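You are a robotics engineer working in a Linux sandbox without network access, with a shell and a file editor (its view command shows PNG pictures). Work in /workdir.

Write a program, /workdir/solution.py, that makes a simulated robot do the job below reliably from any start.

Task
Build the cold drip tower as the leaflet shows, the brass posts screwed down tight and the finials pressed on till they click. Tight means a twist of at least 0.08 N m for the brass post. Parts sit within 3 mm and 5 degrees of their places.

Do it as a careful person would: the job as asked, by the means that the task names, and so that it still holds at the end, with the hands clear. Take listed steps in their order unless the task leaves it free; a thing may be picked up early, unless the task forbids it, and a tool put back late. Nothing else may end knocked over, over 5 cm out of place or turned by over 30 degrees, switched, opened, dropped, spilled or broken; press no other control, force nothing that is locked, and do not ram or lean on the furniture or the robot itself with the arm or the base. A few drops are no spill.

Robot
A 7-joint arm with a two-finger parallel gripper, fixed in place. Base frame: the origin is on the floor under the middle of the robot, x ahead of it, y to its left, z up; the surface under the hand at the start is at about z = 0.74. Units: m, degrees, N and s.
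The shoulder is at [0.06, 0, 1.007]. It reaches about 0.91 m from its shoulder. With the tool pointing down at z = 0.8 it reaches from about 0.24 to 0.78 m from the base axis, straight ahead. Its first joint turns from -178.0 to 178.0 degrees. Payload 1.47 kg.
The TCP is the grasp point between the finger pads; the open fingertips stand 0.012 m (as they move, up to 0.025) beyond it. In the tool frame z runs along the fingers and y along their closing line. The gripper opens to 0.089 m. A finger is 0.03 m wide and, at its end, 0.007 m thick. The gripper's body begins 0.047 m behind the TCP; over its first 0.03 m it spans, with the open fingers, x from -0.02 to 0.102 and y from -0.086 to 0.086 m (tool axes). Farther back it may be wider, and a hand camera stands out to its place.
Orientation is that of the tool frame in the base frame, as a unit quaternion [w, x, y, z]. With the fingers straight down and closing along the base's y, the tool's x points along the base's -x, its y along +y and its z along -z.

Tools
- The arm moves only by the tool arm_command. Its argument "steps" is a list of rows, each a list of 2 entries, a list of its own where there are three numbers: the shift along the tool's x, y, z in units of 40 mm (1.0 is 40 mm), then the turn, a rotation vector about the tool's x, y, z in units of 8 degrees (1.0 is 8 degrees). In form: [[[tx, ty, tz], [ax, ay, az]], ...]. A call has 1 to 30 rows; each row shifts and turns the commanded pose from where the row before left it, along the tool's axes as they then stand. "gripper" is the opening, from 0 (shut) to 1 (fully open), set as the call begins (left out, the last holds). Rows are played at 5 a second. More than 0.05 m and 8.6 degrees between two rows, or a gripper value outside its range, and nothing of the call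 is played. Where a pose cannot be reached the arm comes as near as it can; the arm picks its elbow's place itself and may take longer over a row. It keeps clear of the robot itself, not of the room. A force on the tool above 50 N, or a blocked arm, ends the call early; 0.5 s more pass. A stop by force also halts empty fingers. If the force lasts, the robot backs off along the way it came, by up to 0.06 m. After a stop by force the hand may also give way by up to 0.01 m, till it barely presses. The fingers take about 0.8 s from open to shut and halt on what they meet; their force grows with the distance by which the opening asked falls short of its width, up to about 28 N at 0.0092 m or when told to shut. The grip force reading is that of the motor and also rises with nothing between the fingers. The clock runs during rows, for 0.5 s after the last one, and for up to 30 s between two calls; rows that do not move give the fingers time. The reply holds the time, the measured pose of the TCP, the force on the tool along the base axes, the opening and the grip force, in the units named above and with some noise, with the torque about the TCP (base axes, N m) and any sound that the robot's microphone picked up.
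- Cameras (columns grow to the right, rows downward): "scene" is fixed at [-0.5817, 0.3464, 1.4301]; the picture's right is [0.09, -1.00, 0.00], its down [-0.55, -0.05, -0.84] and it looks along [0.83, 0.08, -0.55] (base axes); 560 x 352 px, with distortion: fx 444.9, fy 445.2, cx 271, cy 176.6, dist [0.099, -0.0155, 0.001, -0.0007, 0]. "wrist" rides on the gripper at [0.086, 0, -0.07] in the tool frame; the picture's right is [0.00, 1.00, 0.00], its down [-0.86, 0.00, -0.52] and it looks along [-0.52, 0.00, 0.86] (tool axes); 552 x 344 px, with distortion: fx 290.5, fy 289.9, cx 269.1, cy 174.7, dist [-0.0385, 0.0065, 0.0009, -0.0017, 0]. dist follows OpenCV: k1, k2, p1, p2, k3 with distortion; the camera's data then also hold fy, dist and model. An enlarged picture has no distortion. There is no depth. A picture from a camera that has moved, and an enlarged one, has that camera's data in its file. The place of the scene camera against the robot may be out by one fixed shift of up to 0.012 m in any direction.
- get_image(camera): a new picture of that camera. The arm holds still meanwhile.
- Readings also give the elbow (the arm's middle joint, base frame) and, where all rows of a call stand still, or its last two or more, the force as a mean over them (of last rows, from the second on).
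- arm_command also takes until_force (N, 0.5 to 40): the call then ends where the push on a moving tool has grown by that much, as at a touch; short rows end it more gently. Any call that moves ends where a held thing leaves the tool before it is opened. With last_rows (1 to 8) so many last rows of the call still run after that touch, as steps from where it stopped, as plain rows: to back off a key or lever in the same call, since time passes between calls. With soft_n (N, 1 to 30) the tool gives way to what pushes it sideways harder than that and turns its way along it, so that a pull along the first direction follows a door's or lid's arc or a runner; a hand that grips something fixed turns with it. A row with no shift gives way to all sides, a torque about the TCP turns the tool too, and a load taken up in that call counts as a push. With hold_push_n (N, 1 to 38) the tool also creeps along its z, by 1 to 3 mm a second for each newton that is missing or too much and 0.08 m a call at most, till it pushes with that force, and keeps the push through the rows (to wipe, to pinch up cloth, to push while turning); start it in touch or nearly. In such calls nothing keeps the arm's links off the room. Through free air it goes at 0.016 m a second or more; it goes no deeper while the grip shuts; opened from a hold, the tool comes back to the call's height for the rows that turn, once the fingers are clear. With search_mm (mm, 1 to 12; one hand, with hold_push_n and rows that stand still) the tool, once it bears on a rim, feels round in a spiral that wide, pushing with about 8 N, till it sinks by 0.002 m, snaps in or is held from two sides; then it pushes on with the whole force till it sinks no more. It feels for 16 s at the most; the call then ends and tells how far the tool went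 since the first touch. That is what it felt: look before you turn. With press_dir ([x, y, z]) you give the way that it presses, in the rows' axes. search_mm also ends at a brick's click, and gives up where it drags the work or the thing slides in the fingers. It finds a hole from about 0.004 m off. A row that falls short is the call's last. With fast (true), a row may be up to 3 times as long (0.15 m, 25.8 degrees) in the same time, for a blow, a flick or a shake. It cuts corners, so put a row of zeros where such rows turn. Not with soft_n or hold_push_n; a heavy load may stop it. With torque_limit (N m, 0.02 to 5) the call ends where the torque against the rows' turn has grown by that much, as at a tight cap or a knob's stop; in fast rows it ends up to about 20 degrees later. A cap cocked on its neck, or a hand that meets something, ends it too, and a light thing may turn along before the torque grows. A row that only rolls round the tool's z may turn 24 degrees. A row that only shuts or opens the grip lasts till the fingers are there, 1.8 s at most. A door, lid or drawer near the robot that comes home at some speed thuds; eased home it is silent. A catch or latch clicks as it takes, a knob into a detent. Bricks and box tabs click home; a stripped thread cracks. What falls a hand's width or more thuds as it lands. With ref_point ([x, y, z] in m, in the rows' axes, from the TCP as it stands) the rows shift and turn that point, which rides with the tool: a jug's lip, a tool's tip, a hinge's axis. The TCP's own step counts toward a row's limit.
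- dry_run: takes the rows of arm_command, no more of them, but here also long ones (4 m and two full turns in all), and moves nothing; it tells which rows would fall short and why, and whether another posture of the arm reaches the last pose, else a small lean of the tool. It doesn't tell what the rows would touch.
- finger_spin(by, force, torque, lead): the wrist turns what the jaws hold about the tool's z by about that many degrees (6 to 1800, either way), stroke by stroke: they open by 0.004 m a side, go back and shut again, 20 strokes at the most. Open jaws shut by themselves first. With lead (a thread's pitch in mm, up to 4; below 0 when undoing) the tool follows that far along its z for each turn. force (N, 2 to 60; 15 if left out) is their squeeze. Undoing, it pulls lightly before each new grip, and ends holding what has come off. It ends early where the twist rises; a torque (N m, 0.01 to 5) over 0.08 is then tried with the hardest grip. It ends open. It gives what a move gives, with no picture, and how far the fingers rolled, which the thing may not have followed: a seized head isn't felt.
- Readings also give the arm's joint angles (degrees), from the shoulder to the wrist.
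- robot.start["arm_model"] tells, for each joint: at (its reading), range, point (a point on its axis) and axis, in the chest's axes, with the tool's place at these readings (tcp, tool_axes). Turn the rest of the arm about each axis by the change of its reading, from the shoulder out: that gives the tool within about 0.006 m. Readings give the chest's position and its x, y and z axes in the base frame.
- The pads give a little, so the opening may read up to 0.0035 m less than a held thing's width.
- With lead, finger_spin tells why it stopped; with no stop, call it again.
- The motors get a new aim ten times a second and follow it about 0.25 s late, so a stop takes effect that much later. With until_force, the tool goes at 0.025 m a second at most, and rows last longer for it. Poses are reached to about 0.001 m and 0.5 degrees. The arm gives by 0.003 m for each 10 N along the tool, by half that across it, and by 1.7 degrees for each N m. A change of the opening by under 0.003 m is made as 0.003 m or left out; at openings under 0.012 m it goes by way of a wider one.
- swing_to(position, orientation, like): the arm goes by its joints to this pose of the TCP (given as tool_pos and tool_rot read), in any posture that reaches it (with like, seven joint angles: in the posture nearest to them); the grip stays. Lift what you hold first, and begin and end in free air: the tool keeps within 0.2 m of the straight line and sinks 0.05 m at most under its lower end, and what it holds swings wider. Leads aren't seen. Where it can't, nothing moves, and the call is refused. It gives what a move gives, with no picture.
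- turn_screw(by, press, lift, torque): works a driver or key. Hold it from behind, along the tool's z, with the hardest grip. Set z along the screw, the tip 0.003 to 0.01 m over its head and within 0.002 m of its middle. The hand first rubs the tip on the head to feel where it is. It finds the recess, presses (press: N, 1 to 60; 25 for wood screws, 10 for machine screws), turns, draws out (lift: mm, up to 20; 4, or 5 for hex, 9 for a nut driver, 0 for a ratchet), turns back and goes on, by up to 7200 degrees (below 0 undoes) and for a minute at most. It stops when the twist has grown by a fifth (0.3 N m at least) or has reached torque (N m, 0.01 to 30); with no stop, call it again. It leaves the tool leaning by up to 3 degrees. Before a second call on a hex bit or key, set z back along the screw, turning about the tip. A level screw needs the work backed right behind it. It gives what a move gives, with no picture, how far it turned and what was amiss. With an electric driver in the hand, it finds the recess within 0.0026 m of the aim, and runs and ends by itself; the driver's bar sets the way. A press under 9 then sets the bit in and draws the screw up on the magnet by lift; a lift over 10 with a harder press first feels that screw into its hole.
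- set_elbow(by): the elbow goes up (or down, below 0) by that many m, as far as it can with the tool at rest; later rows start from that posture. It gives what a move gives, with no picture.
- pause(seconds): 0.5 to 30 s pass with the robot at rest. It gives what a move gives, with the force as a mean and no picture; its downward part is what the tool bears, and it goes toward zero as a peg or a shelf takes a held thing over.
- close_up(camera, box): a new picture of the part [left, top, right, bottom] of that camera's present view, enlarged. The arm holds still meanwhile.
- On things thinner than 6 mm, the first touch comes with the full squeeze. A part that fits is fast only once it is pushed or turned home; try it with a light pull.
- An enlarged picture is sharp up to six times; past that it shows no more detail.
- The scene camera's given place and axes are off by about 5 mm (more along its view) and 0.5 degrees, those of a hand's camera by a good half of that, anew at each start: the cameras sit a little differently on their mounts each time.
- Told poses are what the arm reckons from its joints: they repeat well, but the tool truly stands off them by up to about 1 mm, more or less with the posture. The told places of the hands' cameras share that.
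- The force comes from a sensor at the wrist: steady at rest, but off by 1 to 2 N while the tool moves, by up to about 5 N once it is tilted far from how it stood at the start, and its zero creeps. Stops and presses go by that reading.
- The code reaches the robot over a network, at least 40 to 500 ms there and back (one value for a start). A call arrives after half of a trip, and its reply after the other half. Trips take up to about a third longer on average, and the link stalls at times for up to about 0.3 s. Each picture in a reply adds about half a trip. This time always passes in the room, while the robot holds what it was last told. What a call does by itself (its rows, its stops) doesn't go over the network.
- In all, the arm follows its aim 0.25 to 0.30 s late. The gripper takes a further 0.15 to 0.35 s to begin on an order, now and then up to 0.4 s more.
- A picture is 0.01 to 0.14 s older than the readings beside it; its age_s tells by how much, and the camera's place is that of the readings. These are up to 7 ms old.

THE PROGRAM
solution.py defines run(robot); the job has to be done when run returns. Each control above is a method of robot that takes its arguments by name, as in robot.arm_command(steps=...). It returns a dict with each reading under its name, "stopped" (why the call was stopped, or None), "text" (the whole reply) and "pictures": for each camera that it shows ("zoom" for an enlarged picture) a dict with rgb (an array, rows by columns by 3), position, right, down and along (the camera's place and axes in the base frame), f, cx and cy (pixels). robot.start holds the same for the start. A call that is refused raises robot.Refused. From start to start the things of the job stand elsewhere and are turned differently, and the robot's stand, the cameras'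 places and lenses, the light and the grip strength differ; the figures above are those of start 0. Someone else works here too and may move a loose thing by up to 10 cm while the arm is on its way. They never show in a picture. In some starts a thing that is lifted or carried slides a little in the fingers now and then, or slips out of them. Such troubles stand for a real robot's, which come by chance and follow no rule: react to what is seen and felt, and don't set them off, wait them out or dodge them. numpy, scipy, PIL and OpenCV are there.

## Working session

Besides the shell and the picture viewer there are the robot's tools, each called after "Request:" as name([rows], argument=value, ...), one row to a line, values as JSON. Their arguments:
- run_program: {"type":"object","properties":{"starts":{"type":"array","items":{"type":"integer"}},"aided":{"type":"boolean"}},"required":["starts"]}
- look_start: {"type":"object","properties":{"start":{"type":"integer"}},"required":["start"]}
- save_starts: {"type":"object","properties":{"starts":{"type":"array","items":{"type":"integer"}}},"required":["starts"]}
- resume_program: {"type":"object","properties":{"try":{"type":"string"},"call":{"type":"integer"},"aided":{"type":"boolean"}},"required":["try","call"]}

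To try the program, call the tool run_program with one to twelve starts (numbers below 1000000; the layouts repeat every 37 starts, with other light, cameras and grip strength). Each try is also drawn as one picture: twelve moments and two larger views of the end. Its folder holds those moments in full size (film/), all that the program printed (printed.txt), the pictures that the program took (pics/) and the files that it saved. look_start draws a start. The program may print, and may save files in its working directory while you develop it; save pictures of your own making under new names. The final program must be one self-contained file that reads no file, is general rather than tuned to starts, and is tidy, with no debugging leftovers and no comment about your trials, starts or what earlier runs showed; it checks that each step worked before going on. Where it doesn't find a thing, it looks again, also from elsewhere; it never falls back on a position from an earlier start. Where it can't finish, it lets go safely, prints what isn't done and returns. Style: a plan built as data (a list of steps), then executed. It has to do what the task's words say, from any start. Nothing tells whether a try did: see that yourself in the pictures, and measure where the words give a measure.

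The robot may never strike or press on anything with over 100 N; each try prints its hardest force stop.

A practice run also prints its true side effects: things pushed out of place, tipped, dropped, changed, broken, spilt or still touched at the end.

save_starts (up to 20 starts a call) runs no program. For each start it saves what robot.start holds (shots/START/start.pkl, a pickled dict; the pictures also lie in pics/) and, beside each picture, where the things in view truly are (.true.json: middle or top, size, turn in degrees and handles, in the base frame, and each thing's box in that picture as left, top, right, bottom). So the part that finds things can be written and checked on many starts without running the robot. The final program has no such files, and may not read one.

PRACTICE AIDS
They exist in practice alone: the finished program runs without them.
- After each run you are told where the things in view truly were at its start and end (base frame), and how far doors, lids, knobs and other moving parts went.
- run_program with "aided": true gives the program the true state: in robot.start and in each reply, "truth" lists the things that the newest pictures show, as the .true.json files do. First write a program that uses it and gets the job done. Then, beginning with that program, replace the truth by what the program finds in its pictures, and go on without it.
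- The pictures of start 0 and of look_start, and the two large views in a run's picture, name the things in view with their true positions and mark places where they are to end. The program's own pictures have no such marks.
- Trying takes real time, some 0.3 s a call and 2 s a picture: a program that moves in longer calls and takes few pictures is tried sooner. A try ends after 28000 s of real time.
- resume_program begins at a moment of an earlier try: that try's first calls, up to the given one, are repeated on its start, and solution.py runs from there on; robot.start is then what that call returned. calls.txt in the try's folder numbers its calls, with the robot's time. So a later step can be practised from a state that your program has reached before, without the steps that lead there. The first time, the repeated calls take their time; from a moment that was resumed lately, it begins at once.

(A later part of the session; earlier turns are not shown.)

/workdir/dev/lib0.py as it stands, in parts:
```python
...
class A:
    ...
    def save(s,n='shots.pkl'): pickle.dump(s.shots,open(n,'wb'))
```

```bash
cd /workdir && ls runs/002_start0 runs/002_start0/pics runs/003_start0 | head -80; cat runs/010_start0/printed.txt | cut -c1-260 | head -60
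```

```text
runs/002_start0:
calls.txt
film
film.png
pics
printed.txt
solution.py
z_base.png
z_fin.png
z_gl.png
z_l0.png
z_l1.png
z_l2.png
z_l3.png
z_l4.png
z_l5.png
z_l6.png
z_rack.png
z_wat.png
z_yk.png

runs/002_start0/pics:
000_scene.json
000_scene.png
000_wrist.json
000_wrist.png
001_zoom.json
001_zoom.png
002_zoom.json
002_zoom.png
003_zoom.json
003_zoom.png
004_zoom.json
004_zoom.png
005_zoom.json
005_zoom.png
006_zoom.json
006_zoom.png
007_zoom.json
007_zoom.png
008_zoom.json
008_zoom.png
009_zoom.json
009_zoom.png
010_zoom.json
010_zoom.png
011_zoom.json
011_zoom.png
012_zoom.json
012_zoom.png
013_zoom.json
013_zoom.png

runs/003_start0:
calls.txt
film
film.png
pics
printed.txt
shots.pkl
solution.py
elbow  tool_pos=[0.4767, 0.1515, 1.2911] force=[-0.4, -0.2, -0.3] opening=0.0381 out of reach, approached as far as the arm can=row 1 stops so far=1, the hardest at 56 N
[176.5, -30.4, -103.3, 26.4, -45.6, 136.5, -127.4]
  posture [119.7, 15.1, -47.1, 133.3, 18.0, 37.6, -91.6] [ 72.  10.   0. 134.   0.  36. -79.] [0.0005 0.0012 0.0007]
0.0204
  truth [([0.209, 0.763, 0.75], -90.0, 85), ([0.185, 0.414, 0.759], -140.0, 90)]
[0.0214 0.     0.0183] [-0.9962  0.     -0.0872]
0 [ 1.   -0.   -0.09] [ 94.  -1.   0. 139. -84.  89. -42.]
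15 [ 0.96  0.26 -0.09] [ 90. -14.   0. 152. -98.  76. -42.]
30 [ 0.86  0.5  -0.09] [  81.  -25.    0.  161. -117.   60.  -39.]
45 [ 0.7   0.7  -0.09] [  67.  -32.    0.  164. -145.   41.  -25.]
75 [ 0.26  0.96 -0.09] [ 48. -32.   0. 164. 139.  44.  29.]
90 [ 0.    1.   -0.09] [ 34. -23.   0. 160. 113.  63.  40.]
105 [-0.26  0.96 -0.09] [ 26. -11.   0. 150.  95.  79.  42.]
120 [-0.5   0.86 -0.09] [ 23.   1.   0. 136.  82.  91.  43.]
135 [-0.7   0.7  -0.09] [ 24.  12.   0. 122.  71. 102.  43.]
150 [-0.86  0.5  -0.09] [ 26.  23.   0. 106.  63. 112.  44.]
165 [-0.96  0.26 -0.09] [ 30.  34.   0.  88.  57. 123.  45.]
180 [-1.    0.   -0.09] [ 34.  46.   0.  68.  52. 136.  46.]
195 [-0.96 -0.26 -0.09] [ 38.  63.   0.  41.  53. 151.  51.]
285 [ 0.26 -0.96 -0.09] [ 80.  59.   0.  47. -52. 147. -50.]
300 [ 0.5  -0.86 -0.09] [ 84.  44.   0.  72. -53. 133. -46.]
315 [ 0.7  -0.7  -0.09] [ 88.  32.   0.  92. -58. 121. -45.]
330 [ 0.86 -0.5  -0.09] [ 92.  21.   0. 109. -64. 110. -44.]
345 [ 0.96 -0.26 -0.09] [ 94.  10.   0. 124. -73. 100. -43.]
az 345
  posture [124.9, 9.5, -32.4, 124.3, -70.5, 96.5, -46.8] [ 94.   8.   0. 124. -73. 101. -46.] [-0.0003 -0.0003 -0.0009]
  truth [([0.209, 0.763, 0.75], -90.0, 85), ([0.301, 0.382, 1.012], 165.0, 6)]
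lower  tool_pos=[0.2785, 0.3884, 1.0013] force=[0.0, 0.2, -0.6] opening=0.0204 stops so far=1, the hardest at 56 N
   left mm [ 0.3  0.  -2.6]
  truth [([0.209, 0.763, 0.75], -90.0, 85), ([0.302, 0.382, 0.994], 165.0, 6)]
  truth [([0.209, 0.763, 0.75], -90.0, 85), ([0.28, 0.495, 0.75], 179.0, 83)]
  posture [110.5, -9.5, -48.0, 109.2, -7.3, 77.0, -35.8] [ 59.  -6.   0. 109.  -0.  77. -41.] [ 0.0006 -0.0008  0.0002]
lower  tool_pos=[0.2942, 0.3844, 1.0318] force=[-0.2, -0.1, 0.2] opening=0.0 stops so far=1, the hardest at 56 N
   left mm [ 0.2  0.3 -3. ]
push  tool_pos=[0.2948, 0.384, 0.9987] force=[0.0, 0.3, -0.1] mean force=[-0.06, 0.26, -0.14] opening=0.0 stops so far=1, the hardest at 56 N
   left mm [  0.8  -0.1 -36.1]
  truth [([0.209, 0.763, 0.75], -90.0, 85), ([0.274, 0.496, 0.75], -170.0, 82)]
push  tool_pos=[0.295, 0.3841, 0.9503] force=[-0.1, 0.0, 0.1] mean force=[0.07, 0.48, -0.12] opening=0.0 stops so far=1, the hardest at 56 N
   left mm [  1.   -0.  -84.5]
  truth [([0.209, 0.763, 0.75], -90.0, 85), ([0.274, 0.496, 0.75], -170.0, 82)]
push  tool_pos=[0.2947, 0.3842, 0.9029] force=[-0.1, 0.0, -0.1] mean force=[-0.05, 0.49, -0.2] opening=0.0 stops so far=1, the hardest at 56 N
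   left mm [   0.7    0.1 -131.9]
  truth [([0.209, 0.763, 0.75], -90.0, 85), ([0.274, 0.496, 0.75], -170.0, 82)]
push  tool_pos=[0.2951, 0.3844, 0.8997] force=[-9.8, -15.5, 37.8] mean force=[-7.77, -12.4, 30.29] opening=0.0 stops so far=1, the hardest at 56 N
   left mm [   1.1    0.3 -135.1]
  truth [([0.209, 0.763, 0.75], -90.0, 85), ([0.274, 0.496, 0.75], -170.0, 82)]
Traceback (most recent call last):
  File "solution.py", line 190, in run
    a.go(a.p+up(0.05),v=False); a.zoom('f_done',ST[1]+up(0.995),0.03); a.go([0.2,0.38,1.1],v=False)
                                ~~~~~~^^^^^^^^^^^^^^^^^^^^^^^^^^^^^^^
  File "solution.py", line 61, in zoom
    r=s.r.close_up(camera=cam,box=box); p=r['pictures']['zoom']
```

```bash
cd /workdir && python3 -c "
from PIL import Image
for i in range(7): print(Image.open(f'runs/002_start0/z_l{i}.png').size)
ims=[Image.open(f'runs/002_start0/z_l{i}.png') for i in range(1,7)]
w,h=ims[0].size
m=Image.new('RGB',(3*w,2*h))
for i,im in enumerate(ims): m.paste(im.resize((w,h)),((i%3)*w,(i//3)*h))
m.save('/tmp/m.png')
"
```

```text
(560, 350)
(560, 350)
(560, 350)
(560, 350)
(560, 350)
(560, 350)
(560, 350)
```

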